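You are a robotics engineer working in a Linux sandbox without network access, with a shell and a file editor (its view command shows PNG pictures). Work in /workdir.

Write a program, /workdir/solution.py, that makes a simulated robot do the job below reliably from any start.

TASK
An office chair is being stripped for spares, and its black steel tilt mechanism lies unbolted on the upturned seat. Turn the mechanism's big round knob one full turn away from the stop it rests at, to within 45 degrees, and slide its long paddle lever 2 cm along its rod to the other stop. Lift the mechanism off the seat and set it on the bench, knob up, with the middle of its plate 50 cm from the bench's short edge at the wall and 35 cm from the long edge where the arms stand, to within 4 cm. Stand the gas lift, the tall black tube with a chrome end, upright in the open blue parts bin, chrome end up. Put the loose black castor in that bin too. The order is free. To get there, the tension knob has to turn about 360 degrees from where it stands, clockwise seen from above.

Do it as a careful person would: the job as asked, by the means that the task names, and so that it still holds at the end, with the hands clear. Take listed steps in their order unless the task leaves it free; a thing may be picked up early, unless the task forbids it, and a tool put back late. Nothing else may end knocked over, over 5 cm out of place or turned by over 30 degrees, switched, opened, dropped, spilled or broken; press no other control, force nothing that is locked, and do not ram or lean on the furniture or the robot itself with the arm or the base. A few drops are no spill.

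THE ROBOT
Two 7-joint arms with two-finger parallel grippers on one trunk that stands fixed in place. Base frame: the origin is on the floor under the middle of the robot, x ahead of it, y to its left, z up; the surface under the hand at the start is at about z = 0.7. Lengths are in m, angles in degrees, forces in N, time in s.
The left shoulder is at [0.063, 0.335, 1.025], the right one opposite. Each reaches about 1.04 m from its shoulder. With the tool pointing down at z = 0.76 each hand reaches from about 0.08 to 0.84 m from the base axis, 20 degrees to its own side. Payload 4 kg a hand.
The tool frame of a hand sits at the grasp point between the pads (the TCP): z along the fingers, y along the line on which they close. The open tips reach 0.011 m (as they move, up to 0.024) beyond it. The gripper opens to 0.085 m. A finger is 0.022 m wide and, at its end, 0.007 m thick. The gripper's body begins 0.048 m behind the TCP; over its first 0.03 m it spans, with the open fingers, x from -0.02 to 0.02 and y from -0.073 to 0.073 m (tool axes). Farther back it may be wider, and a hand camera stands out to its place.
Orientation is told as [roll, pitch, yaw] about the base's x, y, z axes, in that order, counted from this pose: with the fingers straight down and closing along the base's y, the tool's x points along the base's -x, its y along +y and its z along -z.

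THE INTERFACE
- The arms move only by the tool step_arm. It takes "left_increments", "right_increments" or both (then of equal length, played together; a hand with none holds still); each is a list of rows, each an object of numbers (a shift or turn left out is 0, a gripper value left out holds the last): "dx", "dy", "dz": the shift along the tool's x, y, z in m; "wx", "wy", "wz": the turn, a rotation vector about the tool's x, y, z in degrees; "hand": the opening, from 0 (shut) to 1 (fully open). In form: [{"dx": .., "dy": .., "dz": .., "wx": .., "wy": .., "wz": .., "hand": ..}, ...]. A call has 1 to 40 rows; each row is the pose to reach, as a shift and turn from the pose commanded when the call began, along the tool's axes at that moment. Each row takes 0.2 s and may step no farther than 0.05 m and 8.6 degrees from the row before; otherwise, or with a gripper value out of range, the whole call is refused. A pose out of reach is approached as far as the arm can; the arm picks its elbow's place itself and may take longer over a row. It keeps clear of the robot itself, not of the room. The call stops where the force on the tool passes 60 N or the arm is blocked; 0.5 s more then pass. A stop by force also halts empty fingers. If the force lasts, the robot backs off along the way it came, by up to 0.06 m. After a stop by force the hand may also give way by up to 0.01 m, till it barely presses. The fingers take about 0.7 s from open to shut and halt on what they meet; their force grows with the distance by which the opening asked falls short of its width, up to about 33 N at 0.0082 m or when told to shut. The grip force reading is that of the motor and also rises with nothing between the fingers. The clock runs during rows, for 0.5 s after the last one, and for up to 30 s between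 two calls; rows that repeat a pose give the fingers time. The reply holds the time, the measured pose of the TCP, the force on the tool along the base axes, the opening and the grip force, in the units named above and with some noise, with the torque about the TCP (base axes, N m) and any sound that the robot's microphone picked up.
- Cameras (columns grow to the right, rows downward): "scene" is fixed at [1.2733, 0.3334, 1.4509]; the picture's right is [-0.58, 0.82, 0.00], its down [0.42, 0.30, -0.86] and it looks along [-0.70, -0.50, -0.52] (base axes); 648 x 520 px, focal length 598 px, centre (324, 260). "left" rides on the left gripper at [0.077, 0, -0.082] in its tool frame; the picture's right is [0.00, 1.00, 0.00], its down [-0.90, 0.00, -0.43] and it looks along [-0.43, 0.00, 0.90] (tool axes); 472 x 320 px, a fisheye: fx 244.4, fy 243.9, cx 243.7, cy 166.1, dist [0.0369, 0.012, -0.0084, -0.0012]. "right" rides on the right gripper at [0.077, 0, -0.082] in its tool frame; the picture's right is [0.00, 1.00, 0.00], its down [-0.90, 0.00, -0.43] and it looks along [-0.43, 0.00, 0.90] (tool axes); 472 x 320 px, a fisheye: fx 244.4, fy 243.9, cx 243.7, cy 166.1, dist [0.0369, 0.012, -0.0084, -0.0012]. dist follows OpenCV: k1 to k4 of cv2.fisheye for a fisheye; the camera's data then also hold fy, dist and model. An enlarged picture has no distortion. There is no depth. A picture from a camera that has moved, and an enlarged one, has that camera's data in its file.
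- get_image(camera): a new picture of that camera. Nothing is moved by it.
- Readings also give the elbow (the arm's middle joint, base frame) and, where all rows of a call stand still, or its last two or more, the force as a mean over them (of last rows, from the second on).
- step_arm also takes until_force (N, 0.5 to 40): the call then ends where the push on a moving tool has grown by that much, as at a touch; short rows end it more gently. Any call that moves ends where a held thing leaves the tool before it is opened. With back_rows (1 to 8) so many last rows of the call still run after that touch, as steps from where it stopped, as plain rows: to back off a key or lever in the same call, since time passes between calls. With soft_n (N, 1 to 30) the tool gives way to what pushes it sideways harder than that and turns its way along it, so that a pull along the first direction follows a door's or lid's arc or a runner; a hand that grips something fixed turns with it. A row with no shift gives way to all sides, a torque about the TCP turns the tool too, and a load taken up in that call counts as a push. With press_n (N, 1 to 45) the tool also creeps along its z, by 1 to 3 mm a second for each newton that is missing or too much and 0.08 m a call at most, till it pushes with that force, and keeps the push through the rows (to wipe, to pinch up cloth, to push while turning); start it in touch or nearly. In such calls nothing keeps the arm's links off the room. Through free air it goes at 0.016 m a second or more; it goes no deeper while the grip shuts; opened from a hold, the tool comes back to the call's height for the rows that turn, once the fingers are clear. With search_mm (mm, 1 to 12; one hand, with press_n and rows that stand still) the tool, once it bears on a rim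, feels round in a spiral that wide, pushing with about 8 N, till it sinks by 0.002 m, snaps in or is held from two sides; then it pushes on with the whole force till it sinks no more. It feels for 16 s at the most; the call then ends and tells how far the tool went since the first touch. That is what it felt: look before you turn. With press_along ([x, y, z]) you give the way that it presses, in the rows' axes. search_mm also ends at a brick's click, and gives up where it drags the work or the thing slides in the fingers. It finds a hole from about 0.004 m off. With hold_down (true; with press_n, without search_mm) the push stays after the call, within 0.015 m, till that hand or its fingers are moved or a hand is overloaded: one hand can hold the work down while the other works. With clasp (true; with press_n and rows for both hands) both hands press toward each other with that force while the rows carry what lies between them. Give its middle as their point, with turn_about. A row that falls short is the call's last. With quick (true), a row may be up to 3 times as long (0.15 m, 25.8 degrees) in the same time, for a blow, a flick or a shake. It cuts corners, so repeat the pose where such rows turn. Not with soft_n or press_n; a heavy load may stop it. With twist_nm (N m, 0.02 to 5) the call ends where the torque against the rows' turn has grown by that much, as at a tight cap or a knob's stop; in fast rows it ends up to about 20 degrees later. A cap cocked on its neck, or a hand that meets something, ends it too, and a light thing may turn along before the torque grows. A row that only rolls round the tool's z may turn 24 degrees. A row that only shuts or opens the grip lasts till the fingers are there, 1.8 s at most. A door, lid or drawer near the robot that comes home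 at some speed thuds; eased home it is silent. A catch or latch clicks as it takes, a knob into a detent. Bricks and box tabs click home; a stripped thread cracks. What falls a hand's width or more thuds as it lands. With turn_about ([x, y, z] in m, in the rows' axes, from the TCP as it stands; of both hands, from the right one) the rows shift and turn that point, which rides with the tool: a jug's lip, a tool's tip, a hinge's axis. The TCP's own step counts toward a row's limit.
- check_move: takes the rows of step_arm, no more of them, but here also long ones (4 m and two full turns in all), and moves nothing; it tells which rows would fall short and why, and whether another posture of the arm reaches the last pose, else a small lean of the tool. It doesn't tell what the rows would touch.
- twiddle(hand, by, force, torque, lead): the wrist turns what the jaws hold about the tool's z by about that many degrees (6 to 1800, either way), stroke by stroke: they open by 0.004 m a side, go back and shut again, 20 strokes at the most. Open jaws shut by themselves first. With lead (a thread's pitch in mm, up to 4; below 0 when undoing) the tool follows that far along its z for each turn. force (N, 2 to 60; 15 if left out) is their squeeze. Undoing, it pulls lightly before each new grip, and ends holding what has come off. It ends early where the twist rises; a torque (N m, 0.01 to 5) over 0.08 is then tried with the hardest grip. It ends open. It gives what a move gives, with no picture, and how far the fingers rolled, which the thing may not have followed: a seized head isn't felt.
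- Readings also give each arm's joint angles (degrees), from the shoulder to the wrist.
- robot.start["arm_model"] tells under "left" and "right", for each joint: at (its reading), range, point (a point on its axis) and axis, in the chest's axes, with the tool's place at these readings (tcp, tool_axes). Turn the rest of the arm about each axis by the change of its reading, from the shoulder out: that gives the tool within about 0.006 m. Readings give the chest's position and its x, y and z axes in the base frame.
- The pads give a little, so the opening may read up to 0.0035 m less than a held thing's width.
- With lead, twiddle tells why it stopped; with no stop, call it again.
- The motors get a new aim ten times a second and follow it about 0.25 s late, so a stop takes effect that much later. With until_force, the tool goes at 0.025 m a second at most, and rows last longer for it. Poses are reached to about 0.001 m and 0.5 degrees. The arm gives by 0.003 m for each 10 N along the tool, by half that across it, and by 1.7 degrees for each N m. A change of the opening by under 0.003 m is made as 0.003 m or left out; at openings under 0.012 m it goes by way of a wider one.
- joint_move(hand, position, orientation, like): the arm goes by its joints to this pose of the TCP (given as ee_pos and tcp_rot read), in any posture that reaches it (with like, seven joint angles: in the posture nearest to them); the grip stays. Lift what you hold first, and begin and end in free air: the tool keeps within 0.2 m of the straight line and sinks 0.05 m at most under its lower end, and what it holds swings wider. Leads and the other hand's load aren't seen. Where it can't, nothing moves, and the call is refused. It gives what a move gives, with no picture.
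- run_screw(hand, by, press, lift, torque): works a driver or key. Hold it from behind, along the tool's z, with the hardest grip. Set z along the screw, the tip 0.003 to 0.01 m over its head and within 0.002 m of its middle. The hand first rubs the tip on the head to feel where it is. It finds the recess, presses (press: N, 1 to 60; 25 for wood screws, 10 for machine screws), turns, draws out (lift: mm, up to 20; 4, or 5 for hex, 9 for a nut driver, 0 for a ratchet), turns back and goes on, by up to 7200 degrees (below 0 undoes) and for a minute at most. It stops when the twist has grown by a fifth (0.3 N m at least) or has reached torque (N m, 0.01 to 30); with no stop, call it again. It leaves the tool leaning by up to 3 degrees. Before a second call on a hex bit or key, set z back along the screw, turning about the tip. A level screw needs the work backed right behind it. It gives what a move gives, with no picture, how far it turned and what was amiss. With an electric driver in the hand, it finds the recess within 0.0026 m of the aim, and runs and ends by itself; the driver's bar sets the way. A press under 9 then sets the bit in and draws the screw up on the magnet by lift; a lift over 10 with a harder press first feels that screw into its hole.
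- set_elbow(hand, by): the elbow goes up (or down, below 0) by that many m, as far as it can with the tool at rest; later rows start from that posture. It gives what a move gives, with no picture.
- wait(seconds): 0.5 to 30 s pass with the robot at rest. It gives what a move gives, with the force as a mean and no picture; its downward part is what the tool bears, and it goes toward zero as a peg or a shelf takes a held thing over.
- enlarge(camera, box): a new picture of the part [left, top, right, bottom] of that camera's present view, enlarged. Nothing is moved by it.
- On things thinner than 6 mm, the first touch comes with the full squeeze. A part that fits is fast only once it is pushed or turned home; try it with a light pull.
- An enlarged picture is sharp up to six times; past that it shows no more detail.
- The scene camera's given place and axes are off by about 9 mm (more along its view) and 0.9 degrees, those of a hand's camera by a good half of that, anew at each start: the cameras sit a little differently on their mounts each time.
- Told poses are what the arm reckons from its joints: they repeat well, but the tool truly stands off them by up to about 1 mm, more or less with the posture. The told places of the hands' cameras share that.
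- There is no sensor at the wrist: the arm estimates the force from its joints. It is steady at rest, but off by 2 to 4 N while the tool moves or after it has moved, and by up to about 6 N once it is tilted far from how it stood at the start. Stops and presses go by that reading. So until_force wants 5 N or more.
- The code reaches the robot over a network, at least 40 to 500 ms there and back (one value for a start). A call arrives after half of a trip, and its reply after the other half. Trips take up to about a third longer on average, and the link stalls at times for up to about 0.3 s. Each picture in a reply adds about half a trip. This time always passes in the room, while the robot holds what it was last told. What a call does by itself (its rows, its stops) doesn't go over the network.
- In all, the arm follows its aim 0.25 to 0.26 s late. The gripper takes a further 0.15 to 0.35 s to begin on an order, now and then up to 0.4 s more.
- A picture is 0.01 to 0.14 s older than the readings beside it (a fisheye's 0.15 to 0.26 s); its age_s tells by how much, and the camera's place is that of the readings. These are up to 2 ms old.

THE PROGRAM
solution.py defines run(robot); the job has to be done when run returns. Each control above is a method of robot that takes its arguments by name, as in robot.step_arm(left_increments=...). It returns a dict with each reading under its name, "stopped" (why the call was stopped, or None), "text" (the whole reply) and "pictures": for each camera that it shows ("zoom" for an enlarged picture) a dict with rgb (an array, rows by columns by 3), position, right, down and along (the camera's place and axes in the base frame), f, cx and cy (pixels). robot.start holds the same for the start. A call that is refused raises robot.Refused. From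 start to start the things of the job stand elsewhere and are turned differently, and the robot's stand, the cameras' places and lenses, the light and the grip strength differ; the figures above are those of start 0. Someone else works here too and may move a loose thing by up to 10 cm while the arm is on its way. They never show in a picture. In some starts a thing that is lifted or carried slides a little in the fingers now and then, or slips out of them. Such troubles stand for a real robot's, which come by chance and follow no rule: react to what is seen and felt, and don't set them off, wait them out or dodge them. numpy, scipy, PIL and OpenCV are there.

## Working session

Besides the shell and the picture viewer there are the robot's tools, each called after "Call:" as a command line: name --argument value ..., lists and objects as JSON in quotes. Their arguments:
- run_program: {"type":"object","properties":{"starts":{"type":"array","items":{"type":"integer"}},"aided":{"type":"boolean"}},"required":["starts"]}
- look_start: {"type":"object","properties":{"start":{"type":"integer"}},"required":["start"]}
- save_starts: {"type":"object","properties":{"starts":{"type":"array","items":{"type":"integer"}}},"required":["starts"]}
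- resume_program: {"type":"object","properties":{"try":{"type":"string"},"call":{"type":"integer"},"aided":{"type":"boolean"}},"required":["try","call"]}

Start 0 reads:
t: 0.0
left_ee_pos: [0.3657, 0.0883, 1.1737]
left_tcp_rot: [0.0, 0.0, 0.0]
left_contact_force: [0.0, 0.0, 0.0]
left_wrist_torque: [0.0, 0.0, 0.0]
left_grip_width: 0.0852
left_grasp_force: 0.0
left_joint angles: [33.1, 11.0, -6.6, 70.8, 1.3, 98.2, 140.5]
left_elbow: [0.1298, 0.2908, 1.4379]
right_ee_pos: [0.357, -0.2904, 1.2225]
right_tcp_rot: [0.1, -0.1, 0.0]
right_contact_force: [0.0, 0.0, 0.0]
right_wrist_torque: [0.0, 0.0, 0.0]
right_grip_width: 0.0852
right_grasp_force: 0.0
right_joint angles: [109.7, -20.5, 69.5, 75.9, 20.5, 110.2, 146.0]
right_elbow: [0.117, -0.46, 1.4211]
chest position: [-0.0, 0.0001, 1.0247]
chest axes: [[1.0, -0.0002, 0.0], [0.0002, 1.0, 0.0], [0.0, 0.0, 1.0]]
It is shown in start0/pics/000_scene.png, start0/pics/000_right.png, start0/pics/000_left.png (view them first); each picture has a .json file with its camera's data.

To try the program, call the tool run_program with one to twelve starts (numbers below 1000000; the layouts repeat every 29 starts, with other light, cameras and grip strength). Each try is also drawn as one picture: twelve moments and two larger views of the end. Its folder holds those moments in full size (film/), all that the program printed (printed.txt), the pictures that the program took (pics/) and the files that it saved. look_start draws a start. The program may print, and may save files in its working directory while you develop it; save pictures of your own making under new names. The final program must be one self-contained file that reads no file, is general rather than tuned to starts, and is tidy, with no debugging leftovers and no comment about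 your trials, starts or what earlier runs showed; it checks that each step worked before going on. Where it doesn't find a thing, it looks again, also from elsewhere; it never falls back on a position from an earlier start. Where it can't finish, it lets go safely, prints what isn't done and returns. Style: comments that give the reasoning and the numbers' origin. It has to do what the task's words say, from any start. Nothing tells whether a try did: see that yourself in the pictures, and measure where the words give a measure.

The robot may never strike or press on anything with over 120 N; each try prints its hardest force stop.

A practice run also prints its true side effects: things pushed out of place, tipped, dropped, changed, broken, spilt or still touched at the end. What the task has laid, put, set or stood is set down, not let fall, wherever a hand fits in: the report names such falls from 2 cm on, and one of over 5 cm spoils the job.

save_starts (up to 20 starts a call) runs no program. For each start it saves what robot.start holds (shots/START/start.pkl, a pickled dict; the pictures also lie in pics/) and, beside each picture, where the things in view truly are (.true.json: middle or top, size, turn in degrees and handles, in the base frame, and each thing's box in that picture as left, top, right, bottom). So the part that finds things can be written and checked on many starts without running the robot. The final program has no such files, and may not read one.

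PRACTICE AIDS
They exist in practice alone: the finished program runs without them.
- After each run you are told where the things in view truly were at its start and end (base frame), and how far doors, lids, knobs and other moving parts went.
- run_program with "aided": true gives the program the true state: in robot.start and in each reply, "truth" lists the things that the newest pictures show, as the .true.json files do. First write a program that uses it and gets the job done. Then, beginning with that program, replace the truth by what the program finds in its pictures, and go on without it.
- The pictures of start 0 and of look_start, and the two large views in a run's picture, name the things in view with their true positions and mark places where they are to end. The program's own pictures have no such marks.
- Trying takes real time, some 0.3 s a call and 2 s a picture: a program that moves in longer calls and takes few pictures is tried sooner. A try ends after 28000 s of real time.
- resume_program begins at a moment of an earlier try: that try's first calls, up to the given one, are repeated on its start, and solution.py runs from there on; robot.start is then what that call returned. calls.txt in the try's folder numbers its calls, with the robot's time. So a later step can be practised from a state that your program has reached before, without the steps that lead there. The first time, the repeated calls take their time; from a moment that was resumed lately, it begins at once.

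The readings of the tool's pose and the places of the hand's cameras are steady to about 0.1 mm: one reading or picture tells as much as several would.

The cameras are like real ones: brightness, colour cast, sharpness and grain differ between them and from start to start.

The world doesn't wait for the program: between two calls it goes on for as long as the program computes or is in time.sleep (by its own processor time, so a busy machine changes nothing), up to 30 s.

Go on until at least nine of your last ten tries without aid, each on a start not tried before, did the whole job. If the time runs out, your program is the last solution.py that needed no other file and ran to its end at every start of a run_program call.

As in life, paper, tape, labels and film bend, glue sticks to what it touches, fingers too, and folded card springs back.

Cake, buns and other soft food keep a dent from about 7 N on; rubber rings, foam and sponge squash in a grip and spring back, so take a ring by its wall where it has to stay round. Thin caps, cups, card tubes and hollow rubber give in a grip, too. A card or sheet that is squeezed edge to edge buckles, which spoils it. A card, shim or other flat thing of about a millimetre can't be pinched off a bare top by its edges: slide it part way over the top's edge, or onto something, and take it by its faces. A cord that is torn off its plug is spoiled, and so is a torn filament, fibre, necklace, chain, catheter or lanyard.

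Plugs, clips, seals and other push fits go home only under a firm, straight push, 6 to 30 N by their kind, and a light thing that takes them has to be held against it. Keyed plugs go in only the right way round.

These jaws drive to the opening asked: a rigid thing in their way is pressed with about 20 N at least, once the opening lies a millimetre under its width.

```bash
cd /workdir; ls -laR . | head -50; for f in start0/pics/*.json; do echo $f; cat $f; echo; done; nproc; free -g; python3 -c "import numpy, scipy, cv2, PIL; print(numpy.__version__, scipy.__version__, cv2.__version__, PIL.__version__)"; pip list 2>/dev/null
```

```text
.:
total 16
drwxr-xr-x  4 agent agent 4096 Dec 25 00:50 .
drwxr-xr-x 22 root  root  4096 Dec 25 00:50 ..
drwxr-xr-x  2 agent agent 4096 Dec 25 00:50 pics
drwxr-xr-x  3 agent agent 4096 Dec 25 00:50 start0

./pics:
total 8
drwxr-xr-x 2 agent agent 4096 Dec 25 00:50 .
drwxr-xr-x 4 agent agent 4096 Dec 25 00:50 ..

./start0:
total 12
drwxr-xr-x 3 agent agent 4096 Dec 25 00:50 .
drwxr-xr-x 4 agent agent 4096 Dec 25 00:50 ..
drwxr-xr-x 2 agent agent 4096 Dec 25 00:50 pics

./start0/pics:
total 880
drwxr-xr-x 2 agent agent   4096 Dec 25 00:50 .
drwxr-xr-x 3 agent agent   4096 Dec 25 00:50 ..
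-rw-r--r-- 1 agent agent    267 Jan  1  1970 000_left.json
-rw-r--r-- 1 agent agent 233291 Jan  1  1970 000_left.png
-rw-r--r-- 1 agent agent    269 Jan  1  1970 000_right.json
-rw-r--r-- 1 agent agent 223034 Jan  1  1970 000_right.png
-rw-r--r-- 1 agent agent    198 Jan  1  1970 000_scene.json
-rw-r--r-- 1 agent agent 420356 Jan  1  1970 000_scene.png
start0/pics/000_left.json
{"position": [0.2887, 0.0887, 1.255], "right": [0.0007, 1.0, -0.0005], "down": [0.9028, -0.0005, 0.43], "along": [0.43, -0.0008, -0.9028], "f": 244.4, "cx": 243.7, "cy": 166.1, "fy": 243.9, "dist": [0.0369, 0.012, -0.0084, -0.0012], "model": "fisheye", "age_s": 0.25}
start0/pics/000_right.json
{"position": [0.2786, -0.2905, 1.3043], "right": [0.0007, 1.0, 0.0006], "down": [0.9024, -0.0009, 0.431], "along": [0.431, 0.0003, -0.9024], "f": 244.4, "cx": 243.7, "cy": 166.1, "fy": 243.9, "dist": [0.0369, 0.012, -0.0084, -0.0012], "model": "fisheye", "age_s": 0.18}
start0/pics/000_scene.json
{"position": [1.2733, 0.3334, 1.4509], "right": [-0.5781, 0.8159, 0.0], "down": [0.4203, 0.2978, -0.8571], "along": [-0.6994, -0.4956, -0.5151], "f": 598.2, "cx": 324.0, "cy": 260.0, "age_s": 0.083}
2
               total        used        free      shared  buff/cache   available
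Mem:               3           0           3           0           0           3
Swap:              0           0           0
2.3.5 1.16.1 4.12.0 12.3.0
```

View /workdir/start0/pics/000_scene.png

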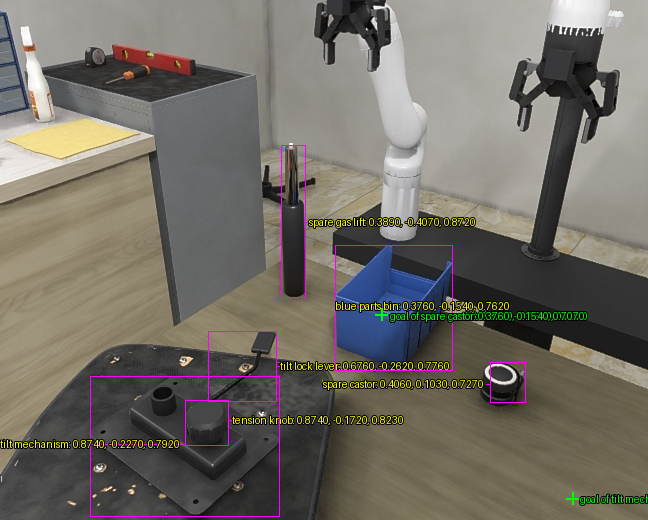

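View /workdir/start0/pics/000_right.png

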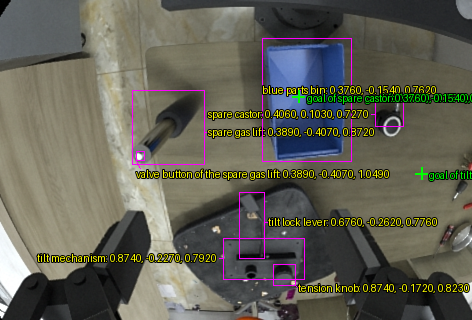

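View /workdir/start0/pics/000_left.png

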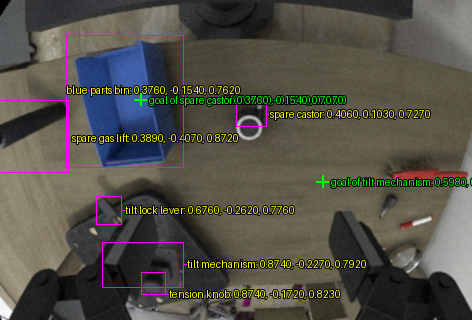

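Call:
save_starts --starts '[0,1,2,3,4,5,6,7,8,9,10,11,12,13,14,15,16,17,18,19]'

```text
shots/0: start.pkl, pics/000_scene.true.json, pics/000_right.true.json, pics/000_left.true.json
shots/1: start.pkl, pics/000_scene.true.json, pics/000_right.true.json, pics/000_left.true.json
shots/2: start.pkl, pics/000_scene.true.json, pics/000_right.true.json, pics/000_left.true.json
shots/3: start.pkl, pics/000_scene.true.json, pics/000_right.true.json, pics/000_left.true.json
shots/4: start.pkl, pics/000_scene.true.json, pics/000_right.true.json, pics/000_left.true.json
shots/5: start.pkl, pics/000_scene.true.json, pics/000_right.true.json, pics/000_left.true.json
shots/6: start.pkl, pics/000_scene.true.json, pics/000_right.true.json, pics/000_left.true.json
shots/7: start.pkl, pics/000_scene.true.json, pics/000_right.true.json, pics/000_left.true.json
shots/8: start.pkl, pics/000_scene.true.json, pics/000_right.true.json, pics/000_left.true.json
shots/9: start.pkl, pics/000_scene.true.json, pics/000_right.true.json, pics/000_left.true.json
shots/10: start.pkl, pics/000_scene.true.json, pics/000_right.true.json, pics/000_left.true.json
shots/11: start.pkl, pics/000_scene.true.json, pics/000_right.true.json, pics/000_left.true.json
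shots/12: start.pkl, pics/000_scene.true.json, pics/000_right.true.json, pics/000_left.true.json
shots/13: start.pkl, pics/000_scene.true.json, pics/000_right.true.json, pics/000_left.true.json
shots/14: start.pkl, pics/000_scene.true.json, pics/000_right.true.json, pics/000_left.true.json
shots/15: start.pkl, pics/000_scene.true.json, pics/000_right.true.json, pics/000_left.true.json
shots/16: start.pkl, pics/000_scene.true.json, pics/000_right.true.json, pics/000_left.true.json
shots/17: start.pkl, pics/000_scene.true.json, pics/000_right.true.json, pics/000_left.true.json
shots/18: start.pkl, pics/000_scene.true.json, pics/000_right.true.json, pics/000_left.true.json
shots/19: start.pkl, pics/000_scene.true.json, pics/000_right.true.json, pics/000_left.true.json
```

Call:
look_start --start 1

```text
t: 0.0
left_ee_pos: [0.4366, 0.1439, 1.1384]
left_tcp_rot: [0.0, 0.0, 0.0]
left_contact_force: [0.0, 0.0, 0.0]
left_wrist_torque: [0.0, 0.0, 0.0]
left_grip_width: 0.0851
left_grasp_force: 0.0
left_joint angles: [5.4, 17.0, -30.1, 71.7, 8.5, 93.4, 146.0]
left_elbow: [0.18, 0.3249, 1.4281]
right_ee_pos: [0.3812, -0.2569, 1.2015]
right_tcp_rot: [0.0, 0.0, 0.0]
right_contact_force: [0.0, 0.0, 0.0]
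right_wrist_torque: [0.0, 0.0, 0.0]
right_grip_width: 0.0851
right_grasp_force: 0.0
right_joint angles: [-40.8, 8.7, -64.1, 73.4, 8.0, 102.6, 158.7]
right_elbow: [0.0979, -0.375, 1.4418]
chest position: [0.0, 0.0, 1.025]
chest axes: [[1.0, 0.0, 0.0], [0.0, 1.0, 0.0], [0.0, 0.0, 1.0]]
pictures: runs/002_start1/pics/000_scene.png, runs/002_start1/pics/000_right.png, runs/002_start1/pics/000_left.png
```

```bash
cd /workdir; ls -R shots/0 runs; for f in shots/0/pics/*.true.json; do echo $f; cat $f; echo; done; python3 -c "
import pickle
d=pickle.load(open('shots/0/start.pkl','rb'))
for k,v in d.items():
    if k=='pictures':
        for c,p in v.items(): print(c,{a:(b if a!='rgb' else b.shape) for a,b in p.items()})
    else: print(k,v)
"
```

```text
runs:
002_start1

runs/002_start1:
pics

runs/002_start1/pics:
000_left.json
000_left.png
000_right.json
000_right.png
000_scene.json
000_scene.png

shots/0:
pics
start.pkl

shots/0/pics:
000_left.json
000_left.png
000_left.true.json
000_right.json
000_right.png
000_right.true.json
000_scene.json
000_scene.png
000_scene.true.json
shots/0/pics/000_left.true.json
{"time_s": 0.0, "things": [{"name": "tension knob", "centre": [0.874, -0.172, 0.823], "handles": [[0.874, -0.172, 0.822]], "moves": "turns", "axis": [0.02, -0.01, -1.0], "pivot": [0.874, -0.172, 0.798], "now": 0.0, "shut_open": [0.0, 720.0], "box": [141, 272, 165, 294]}, {"name": "tilt lock lever", "centre": [0.676, -0.262, 0.776], "handles": [[0.642, -0.272, 0.775]], "moves": "slides", "axis": [-1.0, 0.01, -0.02], "now": 0.0, "shut_open": [0.0, 0.02], "box": [96, 196, 121, 224]}, {"name": "tilt mechanism", "centre": [0.874, -0.227, 0.792], "size": [0.24, 0.174, 0.066], "yaw": -90.0, "tilt": 1, "foot_top_z": [0.756, 0.828], "box": [102, 242, 183, 287]}, {"name": "assembly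 bench", "top": [0.638, 0.15, 0.7], "size": [1.26, 0.735], "yaw": -90.0}, {"name": "spare gas lift", "centre": [0.389, -0.407, 0.872], "size": [0.05, 0.05, 0.345], "yaw": 117.0, "tilt": 0, "foot_top_z": [0.7, 1.045], "box": [-46, 100, 68, 172]}, {"name": "blue parts bin", "centre": [0.376, -0.154, 0.762], "size": [0.15, 0.235, 0.125], "yaw": -84.0, "tilt": 0, "foot_top_z": [0.7, 0.825], "handles": [[0.262, -0.166, 0.765]], "box": [66, 35, 183, 167]}, {"name": "spare castor", "centre": [0.406, 0.103, 0.727], "size": [0.063, 0.042, 0.057], "yaw": -90.0, "tilt": 90, "foot_top_z": [0.706, 0.748], "box": [236, 97, 266, 126]}, {"name": "valve button of the spare gas lift", "centre": [0.389, -0.407, 1.049], "moves": "slides", "axis": [0.0, 0.0, -1.0], "now": -0.0, "shut_open": [0.0, 0.003]}]}
shots/0/pics/000_right.true.json
{"time_s": 0.0, "things": [{"name": "tension knob", "centre": [0.874, -0.172, 0.823], "handles": [[0.874, -0.172, 0.822]], "moves": "turns", "axis": [0.02, -0.01, -1.0], "pivot": [0.874, -0.172, 0.798], "now": 0.0, "shut_open": [0.0, 720.0], "box": [273, 264, 295, 285]}, {"name": "tilt lock lever", "centre": [0.676, -0.262, 0.776], "handles": [[0.642, -0.272, 0.775]], "moves": "slides", "axis": [-1.0, 0.01, -0.02], "now": 0.0, "shut_open": [0.0, 0.02], "box": [239, 192, 264, 258]}, {"name": "tilt mechanism", "centre": [0.874, -0.227, 0.792], "size": [0.24, 0.174, 0.066], "yaw": -90.0, "tilt": 1, "foot_top_z": [0.756, 0.828], "box": [223, 238, 304, 279]}, {"name": "assembly bench", "top": [0.638, 0.15, 0.7], "size": [1.26, 0.735], "yaw": -90.0}, {"name": "spare gas lift", "centre": [0.389, -0.407, 0.872], "size": [0.05, 0.05, 0.345], "yaw": 117.0, "tilt": 0, "foot_top_z": [0.7, 1.045], "box": [132, 90, 204, 164]}, {"name": "blue parts bin", "centre": [0.376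, -0.154, 0.762], "size": [0.15, 0.235, 0.125], "yaw": -84.0, "tilt": 0, "foot_top_z": [0.7, 0.825], "handles": [[0.262, -0.166, 0.765]], "box": [262, 38, 351, 161]}, {"name": "spare castor", "centre": [0.406, 0.103, 0.727], "size": [0.063, 0.042, 0.057], "yaw": -90.0, "tilt": 90, "foot_top_z": [0.706, 0.748], "box": [375, 100, 403, 126]}, {"name": "valve button of the spare gas lift", "centre": [0.389, -0.407, 1.049], "moves": "slides", "axis": [0.0, 0.0, -1.0], "now": -0.0, "shut_open": [0.0, 0.003], "box": [136, 151, 144, 160]}]}
shots/0/pics/000_scene.true.json
{"time_s": 0.0, "things": [{"name": "tension knob", "centre": [0.874, -0.172, 0.823], "handles": [[0.874, -0.172, 0.822]], "moves": "turns", "axis": [0.02, -0.01, -1.0], "pivot": [0.874, -0.172, 0.798], "now": 0.0, "shut_open": [0.0, 720.0], "box": [185, 400, 228, 445]}, {"name": "tilt lock lever", "centre": [0.676, -0.262, 0.776], "handles": [[0.642, -0.272, 0.775]], "moves": "slides", "axis": [-1.0, 0.01, -0.02], "now": 0.0, "shut_open": [0.0, 0.02], "box": [208, 331, 276, 401]}, {"name": "tilt mechanism", "centre": [0.874, -0.227, 0.792], "size": [0.24, 0.174, 0.066], "yaw": -90.0, "tilt": 1, "foot_top_z": [0.756, 0.828], "box": [90, 376, 279, 516]}, {"name": "assembly bench", "top": [0.638, 0.15, 0.7], "size": [1.26, 0.735], "yaw": -90.0}, {"name": "spare gas lift", "centre": [0.389, -0.407, 0.872], "size": [0.05, 0.05, 0.345], "yaw": 117.0, "tilt": 0, "foot_top_z": [0.7, 1.045], "box": [281, 145, 305, 297]}, {"name": "blue parts bin", "centre": [0.376, -0.154, 0.762], "size": [0.15, 0.235, 0.125], "yaw": -84.0, "tilt": 0, "foot_top_z": [0.7, 0.825], "handles": [[0.262, -0.166, 0.765]], "box": [335, 245, 452, 370]}, {"name": "spare castor", "centre": [0.406, 0.103, 0.727], "size": [0.063, 0.042, 0.057], "yaw":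 -90.0, "tilt": 90, "foot_top_z": [0.706, 0.748], "box": [490, 362, 525, 402]}, {"name": "valve button of the spare gas lift", "centre": [0.389, -0.407, 1.049], "moves": "slides", "axis": [0.0, 0.0, -1.0], "now": -0.0, "shut_open": [0.0, 0.003]}]}
stopped None
text t: 0.0
left_ee_pos: [0.3657, 0.0883, 1.1737]
left_tcp_rot: [0.0, 0.0, 0.0]
left_contact_force: [0.0, 0.0, 0.0]
left_wrist_torque: [0.0, 0.0, 0.0]
left_grip_width: 0.0852
left_grasp_force: 0.0
left_joint angles: [33.1, 11.0, -6.6, 70.8, 1.3, 98.2, 140.5]
left_elbow: [0.1298, 0.2908, 1.4379]
right_ee_pos: [0.357, -0.2904, 1.2225]
right_tcp_rot: [0.1, -0.1, 0.0]
right_contact_force: [0.0, 0.0, 0.0]
right_wrist_torque: [0.0, 0.0, 0.0]
right_grip_width: 0.0852
right_grasp_force: 0.0
right_joint angles: [109.7, -20.5, 69.5, 75.9, 20.5, 110.2, 146.0]
right_elbow: [0.117, -0.46, 1.4211]
chest position: [-0.0, 0.0001, 1.0247]
chest axes: [[1.0, -0.0002, 0.0], [0.0002, 1.0, 0.0], [0.0, 0.0, 1.0]]
t 0.0
left_ee_pos [0.3657, 0.0883, 1.1737]
left_tcp_rot [0.0, 0.0, 0.0]
left_contact_force [0.0, 0.0, 0.0]
left_wrist_torque [0.0, 0.0, 0.0]
left_grip_width 0.0852
left_grasp_force 0.0
left_joint angles [33.1, 11.0, -6.6, 70.8, 1.3, 98.2, 140.5]
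left_elbow [0.1298, 0.2908, 1.4379]
right_ee_pos [0.357, -0.2904, 1.2225]
right_tcp_rot [0.1, -0.1, 0.0]
right_contact_force [0.0, 0.0, 0.0]
right_wrist_torque [0.0, 0.0, 0.0]
right_grip_width 0.0852
right_grasp_force 0.0
right_joint angles [109.7, -20.5, 69.5, 75.9, 20.5, 110.2, 146.0]
right_elbow [0.117, -0.46, 1.4211]
chest position [-0.0, 0.0001, 1.0247]
chest axes [[1.0, -0.0002, 0.0], [0.0002, 1.0, 0.0], [0.0, 0.0, 1.0]]
scene {'position': array([1.2733, 0.3334, 1.4509]), 'right': array([-0.5781,  0.8159,  0.    ]), 'down': array([ 0.4203,  0.2978, -0.8571]), 'along': array([-0.6994, -0.4956, -0.5151]), 'f': 598.2, 'cx': 324.0, 'cy': 260.0, 'age_s': 0.083, 'rgb': (520, 648, 3)}
right {'position': array([ 0.2786, -0.2905,  1.3043]), 'right': array([7.e-04, 1.e+00, 6.e-04]), 'down': array([ 9.024e-01, -9.000e-04,  4.310e-01]), 'along': array([ 4.310e-01,  3.000e-04, -9.024e-01]), 'f': 244.4, 'cx': 243.7, 'cy': 166.1, 'fy': 243.9, 'dist': array([ 0.0369,  0.012 , -0.0084, -0.0012]), 'model': 'fisheye', 'age_s': 0.18, 'rgb': (320, 472, 3)}
left {'position': array([0.2887, 0.0887, 1.255 ]), 'right': array([ 7.e-04,  1.e+00, -5.e-04]), 'down': array([ 9.028e-01, -5.000e-04,  4.300e-01]), 'along': array([ 4.300e-01, -8.000e-04, -9.028e-01]), 'f': 244.4, 'cx': 243.7, 'cy': 166.1, 'fy': 243.9, 'dist': array([ 0.0369,  0.012 , -0.0084, -0.0012]), 'model': 'fisheye', 'age_s': 0.25, 'rgb': (320, 472, 3)}
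arm_model {'left': {'at': [33.11, 11.02, -6.62, 70.8, 1.28, 98.25, 140.53], 'range': [[-175.0, 175.0], [-126.0, 126.0], [-175.0, 175.0], [2.0, 145.0], [-175.0, 175.0], [-117.0, 117.0], [-175.0, 175.0]], 'point': [[0.06, 0.33, -0.1284], [0.0629, 0.3345, 0.0], [0.1001, 0.3179, 0.2065], [0.1297, 0.291, 0.4131], [0.285, 0.1551, 0.4432], [0.3658, 0.0884, 0.4584], [0.3658, 0.0882, 0.291]], 'axis': [[0.0, 0.0, -1.0], [0.5463, 0.8376, 0.0], [0.1601, -0.1044, 0.9816], [0.6374, 0.7702, -0.022], [0.7644, -0.6285, 0.1436], [0.6351, 0.7724, 0.0001], [0.0002, 0.0, -1.0]], 'slides': [False, False, False, False, False, False, False], 'tcp': [0.3658, 0.0882, 0.1489], 'tool_axes': [[-1.0, -0.0007, -0.0002], [-0.0007, 1.0, 0.0], [0.0002, 0.0, -1.0]]}, 'right': {'at': [109.69, -20.52, 69.52, 75.89, 20.48, 110.22, 145.98], 'range': [[-175.0, 175.0], [-126.0, 126.0], [-175.0, 175.0], [2.0, 145.0], [-175.0, 175.0], [-117.0, 117.0], [-175.0, 175.0]], 'point': [[0.06, -0.33, -0.1284], [0.0651, -0.3282, 0.0], [0.0959, -0.3955, 0.197], [0.1168, -0.4604, 0.3961], [0.2748, -0.3465, 0.4706], [0.357, -0.2908, 0.5074], [0.3571, -0.2904, 0.34]], 'axis': [[0.0, 0.0, 1.0], [-0.9415, -0.337, 0.0], [-0.1181, 0.3301, -0.9365], [-0.625, 0.7082, 0.3284], [-0.7771, -0.5248, -0.3473], [-0.5598, 0.8287, 0.0004], [-0.0013, -0.0013, 1.0]], 'slides': [False, False, False, False, False, False, False], 'tcp': [0.3573, -0.2902, 0.1979], 'tool_axes': [[-1.0, -0.0004, -0.0013], [-0.0004, 1.0, 0.0013], [0.0013, 0.0013, -1.0]]}}
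```

View /workdir/runs/002_start1/pics/000_scene.png

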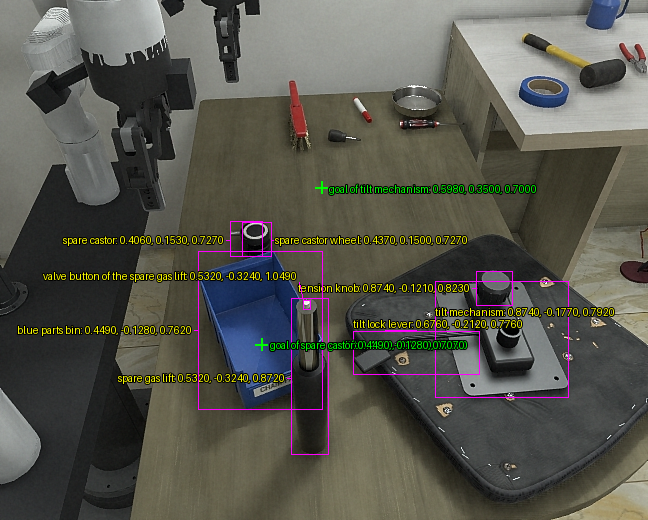

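Call:
save_starts --starts '[20,21,22,23,24,25,26,27,28,29,30,31,32,33,34,35,36,37,38,39]'

```text
shots/20: start.pkl, pics/000_scene.true.json, pics/000_right.true.json, pics/000_left.true.json
shots/21: start.pkl, pics/000_scene.true.json, pics/000_right.true.json, pics/000_left.true.json
shots/22: start.pkl, pics/000_scene.true.json, pics/000_right.true.json, pics/000_left.true.json
shots/23: start.pkl, pics/000_scene.true.json, pics/000_right.true.json, pics/000_left.true.json
shots/24: start.pkl, pics/000_scene.true.json, pics/000_right.true.json, pics/000_left.true.json
shots/25: start.pkl, pics/000_scene.true.json, pics/000_right.true.json, pics/000_left.true.json
shots/26: start.pkl, pics/000_scene.true.json, pics/000_right.true.json, pics/000_left.true.json
shots/27: start.pkl, pics/000_scene.true.json, pics/000_right.true.json, pics/000_left.true.json
shots/28: start.pkl, pics/000_scene.true.json, pics/000_right.true.json, pics/000_left.true.json
shots/29: start.pkl, pics/000_scene.true.json, pics/000_right.true.json, pics/000_left.true.json
shots/30: start.pkl, pics/000_scene.true.json, pics/000_right.true.json, pics/000_left.true.json
shots/31: start.pkl, pics/000_scene.true.json, pics/000_right.true.json, pics/000_left.true.json
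shots/32: start.pkl, pics/000_scene.true.json, pics/000_right.true.json, pics/000_left.true.json
shots/33: start.pkl, pics/000_scene.true.json, pics/000_right.true.json, pics/000_left.true.json
shots/34: start.pkl, pics/000_scene.true.json, pics/000_right.true.json, pics/000_left.true.json
shots/35: start.pkl, pics/000_scene.true.json, pics/000_right.true.json, pics/000_left.true.json
shots/36: start.pkl, pics/000_scene.true.json, pics/000_right.true.json, pics/000_left.true.json
shots/37: start.pkl, pics/000_scene.true.json, pics/000_right.true.json, pics/000_left.true.json
shots/38: start.pkl, pics/000_scene.true.json, pics/000_right.true.json, pics/000_left.true.json
shots/39: start.pkl, pics/000_scene.true.json, pics/000_right.true.json, pics/000_left.true.json
```

```bash
cd /workdir; cat > tab.py <<'E'
import json,pickle,glob,numpy as np
def truth(s):
    T={}
    for f in glob.glob(f'shots/{s}/pics/*.true.json'):
        for t in json.load(open(f))['things']: T[t['name']]=t
    return T
if __name__=='__main__':
  names=set()
  for s in range(40):
    T=truth(s); d=pickle.load(open(f'shots/{s}/start.pkl','rb')); names|=set(T)
    g=lambda n,k: T.get(n,{}).get(k)
    print(s,'bench',g('assembly bench','top'),g('assembly bench','yaw'),'mech',g('tilt mechanism','centre'),g('tilt mechanism','yaw'),'gas',g('spare gas lift','centre')[:2],'bin',g('blue parts bin','centre')[:2],g('blue parts bin','yaw'),'cas',g('spare castor','centre'),g('spare castor','yaw'),g('spare castor','tilt'),'cam',d['pictures']['scene']['position'])
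  print(names)
E
python3 tab.py
```

```text
0 bench [0.638, 0.15, 0.7] -90.0 mech [0.874, -0.227, 0.792] -90.0 gas [0.389, -0.407] bin [0.376, -0.154] -84.0 cas [0.406, 0.103, 0.727] -90.0 90 cam [1.2733 0.3334 1.4509]
1 bench [0.638, 0.2, 0.7] -90.0 mech [0.874, -0.177, 0.792] -90.0 gas [0.532, -0.324] bin [0.449, -0.128] 20.0 cas [0.406, 0.153, 0.727] -90.0 90 cam [ 0.5175 -0.7392  1.5406]
2 bench [0.688, 0.2, 0.7] -90.0 mech [0.924, -0.177, 0.792] -90.0 gas [0.574, -0.327] bin [0.438, -0.141] -118.0 cas [0.456, 0.153, 0.727] -90.0 90 cam [1.3781 0.2783 1.4437]
3 bench [0.638, 0.15, 0.7] -90.0 mech [0.874, -0.227, 0.792] -90.0 gas [0.523, -0.448] bin [0.429, -0.129] -113.0 cas [0.406, 0.103, 0.727] -90.0 90 cam [1.2446 0.3709 1.4046]
4 bench [0.688, 0.15, 0.7] -90.0 mech [0.924, -0.227, 0.792] -90.0 gas [0.505, -0.453] bin [0.4, -0.265] -98.0 cas [0.456, 0.103, 0.727] -90.0 90 cam [ 1.4108 -0.0373  1.4229]
5 bench [0.638, 0.2, 0.7] -90.0 mech [0.874, -0.177, 0.792] -90.0 gas [0.515, -0.281] bin [0.443, -0.122] -96.0 cas [0.406, 0.153, 0.727] -90.0 90 cam [1.2908 0.3154 1.5313]
6 bench [0.588, 0.15, 0.7] -90.0 mech [0.824, -0.227, 0.792] -90.0 gas [0.324, -0.343] bin [0.38, -0.084] 180.0 cas [0.356, 0.103, 0.727] -90.0 90 cam [ 0.7959 -0.5096  1.7542]
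7 bench [0.638, 0.2, 0.7] -90.0 mech [0.874, -0.177, 0.792] -90.0 gas [0.332, -0.394] bin [0.448, -0.108] -158.0 cas [0.406, 0.153, 0.727] -90.0 90 cam [1.5528 0.1403 1.8011]
8 bench [0.638, 0.2, 0.7] -90.0 mech [0.874, -0.177, 0.792] -90.0 gas [0.438, -0.299] bin [0.372, -0.085] -57.0 cas [0.406, 0.153, 0.727] -90.0 90 cam [ 0.8751 -0.5143  1.7223]
9 bench [0.588, 0.15, 0.7] -90.0 mech [0.824, -0.227, 0.792] -90.0 gas [0.456, -0.312] bin [0.285, -0.274] 2.0 cas [0.356, 0.103, 0.727] -90.0 90 cam [1.2918 0.1005 1.4584]
10 bench [0.638, 0.2, 0.7] -90.0 mech [0.874, -0.177, 0.792] -90.0 gas [0.485, -0.368] bin [0.441, -0.152] 154.0 cas [0.406, 0.153, 0.727] -90.0 90 cam [ 1.1879 -0.2664  1.6089]
11 bench [0.638, 0.2, 0.7] -90.0 mech [0.874, -0.177, 0.792] -90.0 gas [0.308, -0.366] bin [0.425, -0.221] -81.0 cas [0.406, 0.153, 0.727] -90.0 90 cam [ 1.2863 -0.3575  1.4925]
12 bench [0.588, 0.15, 0.7] -90.0 mech [0.824, -0.227, 0.792] -90.0 gas [0.344, -0.406] bin [0.386, -0.18] -96.0 cas [0.356, 0.103, 0.727] -90.0 90 cam [1.4172 0.4004 1.7754]
13 bench [0.638, 0.25, 0.7] -90.0 mech [0.874, -0.127, 0.792] -90.0 gas [0.432, -0.377] bin [0.349, 0.012] -61.0 cas [0.406, 0.203, 0.727] -90.0 90 cam [1.1915 0.4261 1.5131]
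14 bench [0.638, 0.2, 0.7] -90.0 mech [0.874, -0.177, 0.792] -90.0 gas [0.512, -0.286] bin [0.414, -0.088] -179.0 cas [0.406, 0.153, 0.727] -90.0 90 cam [1.4776 0.2423 1.8551]
15 bench [0.588, 0.2, 0.7] -90.0 mech [0.824, -0.177, 0.792] -90.0 gas [0.293, -0.218] bin [0.38, -0.018] -71.0 cas [0.356, 0.153, 0.727] -90.0 90 cam [ 1.6389 -0.0405  1.6096]
16 bench [0.638, 0.15, 0.7] -90.0 mech [0.874, -0.227, 0.792] -90.0 gas [0.401, -0.375] bin [0.353, -0.117] -146.0 cas [0.406, 0.103, 0.727] -90.0 90 cam [1.334  0.048  1.4781]
17 bench [0.638, 0.2, 0.7] -90.0 mech [0.874, -0.177, 0.792] -90.0 gas [0.533, -0.421] bin [0.432, -0.034] -161.0 cas [0.406, 0.153, 0.727] -90.0 90 cam [ 1.3356 -0.0421  1.4434]
18 bench [0.588, 0.25, 0.7] -90.0 mech [0.824, -0.127, 0.792] -90.0 gas [0.237, -0.181] bin [0.279, 0.009] -18.0 cas [0.356, 0.203, 0.727] -90.0 90 cam [1.1803 0.386  1.5842]
19 bench [0.688, 0.15, 0.7] -90.0 mech [0.924, -0.227, 0.792] -90.0 gas [0.517, -0.402] bin [0.462, -0.224] -2.0 cas [0.456, 0.103, 0.727] -90.0 90 cam [ 1.0793 -0.6405  1.5518]
20 bench [0.638, 0.2, 0.7] -90.0 mech [0.874, -0.177, 0.792] -90.0 gas [0.393, -0.251] bin [0.344, -0.067] 102.0 cas [0.406, 0.153, 0.727] -90.0 90 cam [1.5604 0.345  1.7707]
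21 bench [0.588, 0.2, 0.7] -90.0 mech [0.824, -0.177, 0.792] -90.0 gas [0.389, -0.236] bin [0.315, -0.08] 79.0 cas [0.356, 0.153, 0.727] -90.0 90 cam [1.3383 0.0727 1.4707]
22 bench [0.588, 0.2, 0.7] -90.0 mech [0.824, -0.177, 0.792] -90.0 gas [0.468, -0.249] bin [0.373, -0.024] 113.0 cas [0.356, 0.153, 0.727] -90.0 90 cam [ 1.0484 -0.3867  1.6551]
23 bench [0.688, 0.15, 0.7] -90.0 mech [0.924, -0.227, 0.792] -90.0 gas [0.567, -0.374] bin [0.421, -0.238] 82.0 cas [0.456, 0.103, 0.727] -90.0 90 cam [1.2127 0.012  1.6768]
24 bench [0.638, 0.2, 0.7] -90.0 mech [0.874, -0.177, 0.792] -90.0 gas [0.378, -0.407] bin [0.426, -0.006] 70.0 cas [0.406, 0.153, 0.727] -90.0 90 cam [1.2253 0.2308 1.5945]
25 bench [0.588, 0.2, 0.7] -90.0 mech [0.824, -0.177, 0.792] -90.0 gas [0.283, -0.406] bin [0.308, -0.266] -89.0 cas [0.356, 0.153, 0.727] -90.0 90 cam [1.0546 0.3965 1.6038]
26 bench [0.588, 0.25, 0.7] -90.0 mech [0.824, -0.127, 0.792] -90.0 gas [0.417, -0.345] bin [0.298, -0.026] -12.0 cas [0.356, 0.203, 0.727] -90.0 90 cam [1.5049 0.3725 1.6854]
27 bench [0.638, 0.25, 0.7] -90.0 mech [0.874, -0.127, 0.792] -90.0 gas [0.461, -0.333] bin [0.41, -0.128] -1.0 cas [0.406, 0.203, 0.727] -90.0 90 cam [1.3747 0.1391 1.3825]
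28 bench [0.588, 0.25, 0.7] -90.0 mech [0.824, -0.127, 0.792] -90.0 gas [0.422, -0.3] bin [0.328, -0.059] 69.0 cas [0.356, 0.203, 0.727] -90.0 90 cam [ 1.0706 -0.278   1.6354]
29 bench [0.638, 0.15, 0.7] -90.0 mech [0.874, -0.227, 0.792] -90.0 gas [0.389, -0.407] bin [0.376, -0.154] -84.0 cas [0.406, 0.103, 0.727] -90.0 90 cam [0.9356 0.3344 1.7078]
30 bench [0.638, 0.2, 0.7] -90.0 mech [0.874, -0.177, 0.792] -90.0 gas [0.532, -0.324] bin [0.449, -0.128] 20.0 cas [0.406, 0.153, 0.727] -90.0 90 cam [1.4635 0.5335 1.7094]
31 bench [0.688, 0.2, 0.7] -90.0 mech [0.924, -0.177, 0.792] -90.0 gas [0.574, -0.327] bin [0.438, -0.141] -118.0 cas [0.456, 0.153, 0.727] -90.0 90 cam [1.3441 0.2413 1.4875]
32 bench [0.638, 0.15, 0.7] -90.0 mech [0.874, -0.227, 0.792] -90.0 gas [0.523, -0.448] bin [0.429, -0.129] -113.0 cas [0.406, 0.103, 0.727] -90.0 90 cam [1.14   0.3695 1.5007]
33 bench [0.688, 0.15, 0.7] -90.0 mech [0.924, -0.227, 0.792] -90.0 gas [0.505, -0.453] bin [0.4, -0.265] -98.0 cas [0.456, 0.103, 0.727] -90.0 90 cam [ 1.389  -0.1597  1.4492]
34 bench [0.638, 0.2, 0.7] -90.0 mech [0.874, -0.177, 0.792] -90.0 gas [0.515, -0.281] bin [0.443, -0.122] -96.0 cas [0.406, 0.153, 0.727] -90.0 90 cam [1.3923 0.0321 1.432 ]
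35 bench [0.588, 0.15, 0.7] -90.0 mech [0.824, -0.227, 0.792] -90.0 gas [0.324, -0.343] bin [0.38, -0.084] 180.0 cas [0.356, 0.103, 0.727] -90.0 90 cam [1.3048 0.1449 1.4733]
36 bench [0.638, 0.2, 0.7] -90.0 mech [0.874, -0.177, 0.792] -90.0 gas [0.332, -0.394] bin [0.448, -0.108] -157.0 cas [0.406, 0.153, 0.727] -90.0 90 cam [ 1.2224 -0.3353  1.58  ]
37 bench [0.638, 0.2, 0.7] -90.0 mech [0.874, -0.177, 0.792] -90.0 gas [0.438, -0.299] bin [0.372, -0.085] -57.0 cas [0.406, 0.153, 0.727] -90.0 90 cam [1.2406 0.4063 1.5293]
38 bench [0.588, 0.15, 0.7] -90.0 mech [0.824, -0.227, 0.792] -90.0 gas [0.456, -0.312] bin [0.285, -0.274] 2.0 cas [0.356, 0.103, 0.727] -90.0 90 cam [1.2436 0.2184 1.498 ]
39 bench [0.638, 0.2, 0.7] -90.0 mech [0.874, -0.177, 0.792] -90.0 gas [0.485, -0.368] bin [0.441, -0.152] 154.0 cas [0.406, 0.153, 0.727] -90.0 90 cam [ 1.1019 -0.1888  1.722 ]
{'tilt lock lever', 'spare castor wheel', 'assembly bench', 'spare gas lift', 'valve button of the spare gas lift', 'spare castor', 'armrest screw', 'tilt mechanism', 'blue parts bin', 'tension knob'}
```

```bash
cd /workdir; cat > mont.py <<'E'
import sys,pickle,numpy as np,cv2
def mont(ims,cols,path,scale=1):
    h=max(i.shape[0] for i in ims); w=max(i.shape[1] for i in ims)
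    rows=(len(ims)+cols-1)//cols
    M=np.zeros((rows*h,cols*w,3),np.uint8)
    for k,i in enumerate(ims):
        if i.ndim==2: i=np.dstack([i]*3)
        M[k//cols*h:k//cols*h+i.shape[0],k%cols*w:k%cols*w+i.shape[1]]=i
    if scale!=1: M=cv2.resize(M,None,fx=scale,fy=scale,interpolation=cv2.INTER_AREA if scale<1 else cv2.INTER_CUBIC)
    cv2.imwrite(path,M[...,::-1])
def lab(i,t):
    i=np.ascontiguousarray(i).copy(); cv2.putText(i,str(t),(5,22),0,0.7,(255,255,0),2); return i
def st(s): return pickle.load(open(f'/workdir/shots/{s}/start.pkl','rb'))
if __name__=='__main__':
    cam=sys.argv[1]; ss=[int(a) for a in sys.argv[3:]]
    mont([lab(st(s)['pictures'][cam]['rgb'],s) for s in ss],int(sys.argv[2]),'/tmp/m.png')
E
python3 mont.py scene 3 2 3 4 6 7 8; grep -h -o '{"name": "armrest screw[^}]*}' shots/*/pics/*.true.json | head -5;  grep -h -o '{"name": "spare castor wheel[^}]*}' shots/*/pics/*.true.json | head -3
```

```text
{"name": "armrest screw", "centre": [0.647, -0.217, 0.75], "size": [0.013, 0.013, 0.02], "yaw": -62.0, "tilt": 0, "foot_top_z": [0.74, 0.76]}
{"name": "armrest screw", "centre": [0.647, -0.217, 0.75], "size": [0.013, 0.013, 0.02], "yaw": -62.0, "tilt": 0, "foot_top_z": [0.74, 0.76]}
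{"name": "armrest screw", "centre": [0.647, -0.217, 0.75], "size": [0.013, 0.013, 0.02], "yaw": -62.0, "tilt": 0, "foot_top_z": [0.74, 0.76], "box": [218, 359, 225, 364]}
{"name": "armrest screw", "centre": [0.647, -0.167, 0.75], "size": [0.013, 0.013, 0.02], "yaw": -62.0, "tilt": 0, "foot_top_z": [0.74, 0.76]}
{"name": "armrest screw", "centre": [0.647, -0.167, 0.75], "size": [0.013, 0.013, 0.02], "yaw": -62.0, "tilt": 0, "foot_top_z": [0.74, 0.76]}
{"name": "spare castor wheel", "centre": [0.437, 0.15, 0.727], "moves": "turns", "axis": [0.0, 0.0, 1.0], "pivot": [0.437, 0.15, 0.727], "now": 0.0, "shut_open": [0.0, 360.0], "box": [231, 79, 262, 110]}
{"name": "spare castor wheel", "centre": [0.437, 0.15, 0.727], "moves": "turns", "axis": [0.0, 0.0, 1.0], "pivot": [0.437, 0.15, 0.727], "now": 0.0, "shut_open": [0.0, 360.0], "box": [383, 114, 412, 138]}
{"name": "spare castor wheel", "centre": [0.437, 0.15, 0.727], "moves": "turns", "axis": [0.0, 0.0, 1.0], "pivot": [0.437, 0.15, 0.727], "now": 0.0, "shut_open": [0.0, 360.0], "box": [242, 222, 271, 256]}
```

View /tmp/m.png

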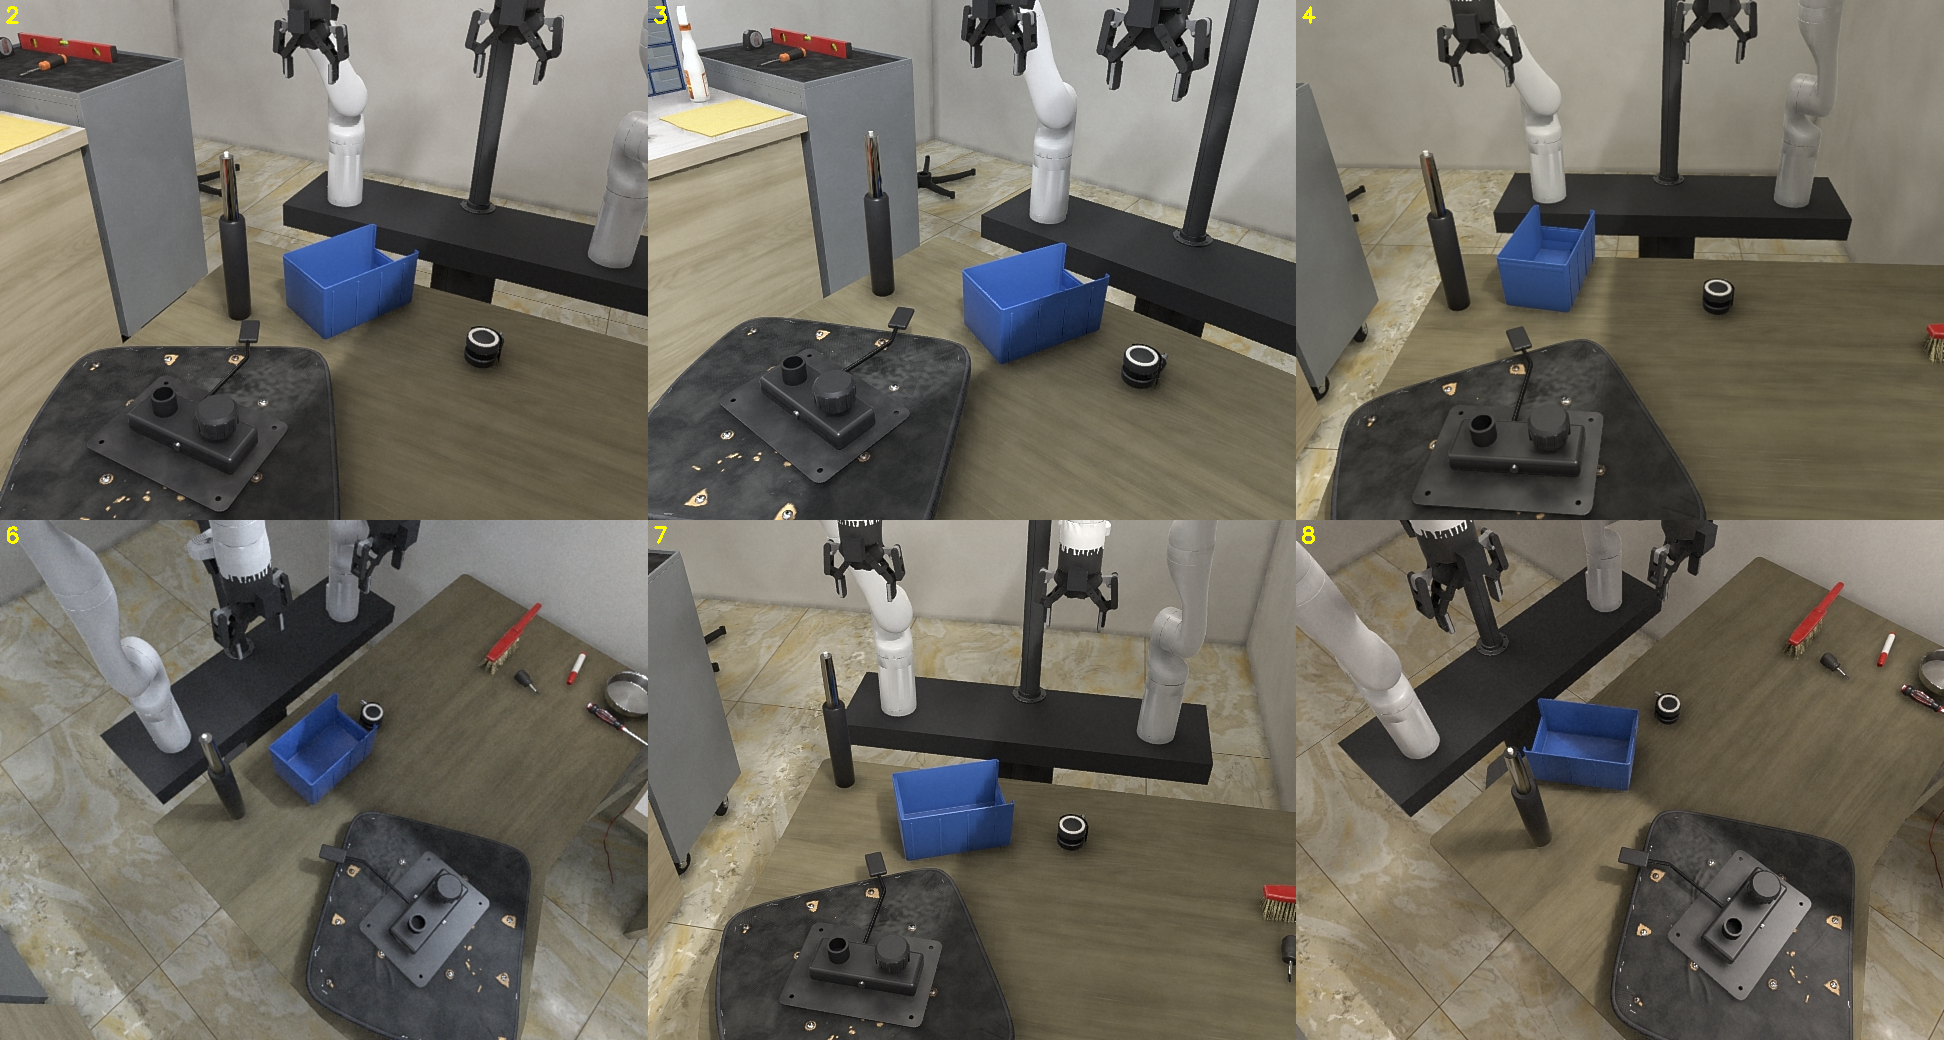

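```bash
mkdir -p /workdir/dev; cd /workdir; cat > dev/lib0.py <<'E'
import numpy as np, cv2, pickle, time
from scipy.spatial.transform import Rotation as Rot
R0=np.diag([-1.,1.,-1.])
def rot_of(rpy): return Rot.from_euler('xyz',rpy,degrees=True).as_matrix()@R0
def rpy_of(R): return Rot.from_matrix(R@R0.T).as_euler('xyz',degrees=True)
def Rz(a): return Rot.from_euler('z',a,degrees=True).as_matrix()
def aim(head,tilt,spin=0):
    """camera outward/top; head: direction the tool leans to; spin about tool z"""
    return Rz(head)@Rot.from_euler('y',-tilt,degrees=True).as_matrix()@Rz(180)@R0@Rz(spin)
class Bot:
    def __init__(s,robot):
        s.r=robot; s.last=robot.start; s.n=0; s.log=[]
    def pose(s,h): return np.array(s.last[h+'_ee_pos']),rot_of(s.last[h+'_tcp_rot'])
    def say(s,h,tag=''):
        L=s.last
        print(tag,'t',L['t'],h,L[h+'_ee_pos'],L[h+'_tcp_rot'],'F',L[h+'_contact_force'],'T',L[h+'_wrist_torque'],'w',L[h+'_grip_width'],L[h+'_grasp_force'],'q',L[h+'_joint angles'],'stop',L['stopped'])
    def rows(s,h,p,R=None,step=0.04,turn=7,hand=None):
        p0,Rr=s.pose(h)
        if R is None: R=Rr
        d=Rr.T@(np.array(p)-p0); w=Rot.from_matrix(Rr.T@R).as_rotvec(degrees=True)
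        n=max(1,int(np.ceil(max(np.linalg.norm(d)/step,np.linalg.norm(w)/turn))))
        out=[]
        for k in range(1,n+1):
            r=dict(zip(['dx','dy','dz','wx','wy','wz'],map(float,np.r_[d,w]*k/n)))
            if hand is not None: r['hand']=hand
            out.append(r)
        return out
    def move(s,h,p,R=None,step=0.04,turn=7,hand=None,**kw):
        while True:
            rows=s.rows(h,p,R,step,turn,hand)
            s.last=s.r.step_arm(**{h+'_increments':rows[:40]},**kw)
            s.say(h,'move')
            if len(rows)<=40 or s.last['stopped']: return s.last
    def grip(s,h,v):
        s.last=s.r.step_arm(**{h+'_increments':[{'hand':v}]}); s.say(h,'grip'); return s.last
    def jm(s,h,p,R,like=None):
        kw={} if like is None else {'like':like}
        s.last=s.r.joint_move(hand=h,position=[float(x) for x in p],orientation=[float(x) for x in rpy_of(R)],**kw); s.say(h,'jm'); return s.last
    def keep(s,name,pic):
        pickle.dump(pic,open(f'{name}.pkl','wb'))
    def img(s,cam,name):
        o=s.r.get_image(camera=cam); s.keep(name,o['pictures'][cam]); return o
    def zoom(s,cam,box,name):
        o=s.r.enlarge(camera=cam,box=box); s.keep(name,o['pictures']['zoom']); return o
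    def truth(s,o=None):
        o=o or s.last
        return {t['name']:t for t in o['truth']}
E
cat > dev/e1.py <<'E'
def run(robot):
    b=Bot(robot)
    print(type(robot.start['truth']), str(robot.start['truth'])[:600])
    print(dir(robot))
    t0=time.time()
    b.jm('right',[0.62,-0.227,1.10],aim(0,30))
    print(b.last['text'], list(b.last['pictures']), time.time()-t0); t0=time.time()
    b.move('right',[0.80,-0.227,0.98],aim(0,30))
    print(b.last['text'], list(b.last['pictures']), time.time()-t0); t0=time.time()
    b.img('right','m0'); print(time.time()-t0); t0=time.time()
    o=b.zoom('right',[120,20,360,260],'m1'); print(time.time()-t0); t0=time.time()
    print({k:(v if k!='rgb' else v.shape) for k,v in o['pictures']['zoom'].items()})
    b.move('right',[0.87,-0.227,0.92],aim(0,45))
    b.img('right','m2')
    o=b.zoom('right',[100,20,380,260],'m3')
    b.move('right',[0.80,-0.227,1.0],aim(0,45))
    o=b.zoom('scene',[80,320,300,520],'s1')
    print({k:(v if k!='rgb' else v.shape) for k,v in o['pictures']['zoom'].items()})
    o=b.zoom('scene',[470,340,540,410],'s2')
    o=b.zoom('scene',[260,130,460,380],'s3')
    b.jm('left',[0.45,0.45,1.15],aim(0,0))
    b.img('left','l0')
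    b.move('left',[0.40,0.10,0.85],aim(0,0))
    b.img('left','l1')
    o=b.zoom('left',[180,100,300,220],'l2')
    print(robot.check_move(left_increments=[{'dx':0.5}]))
E
cat dev/lib0.py dev/e1.py > solution.py
```

```text
(no output)
```

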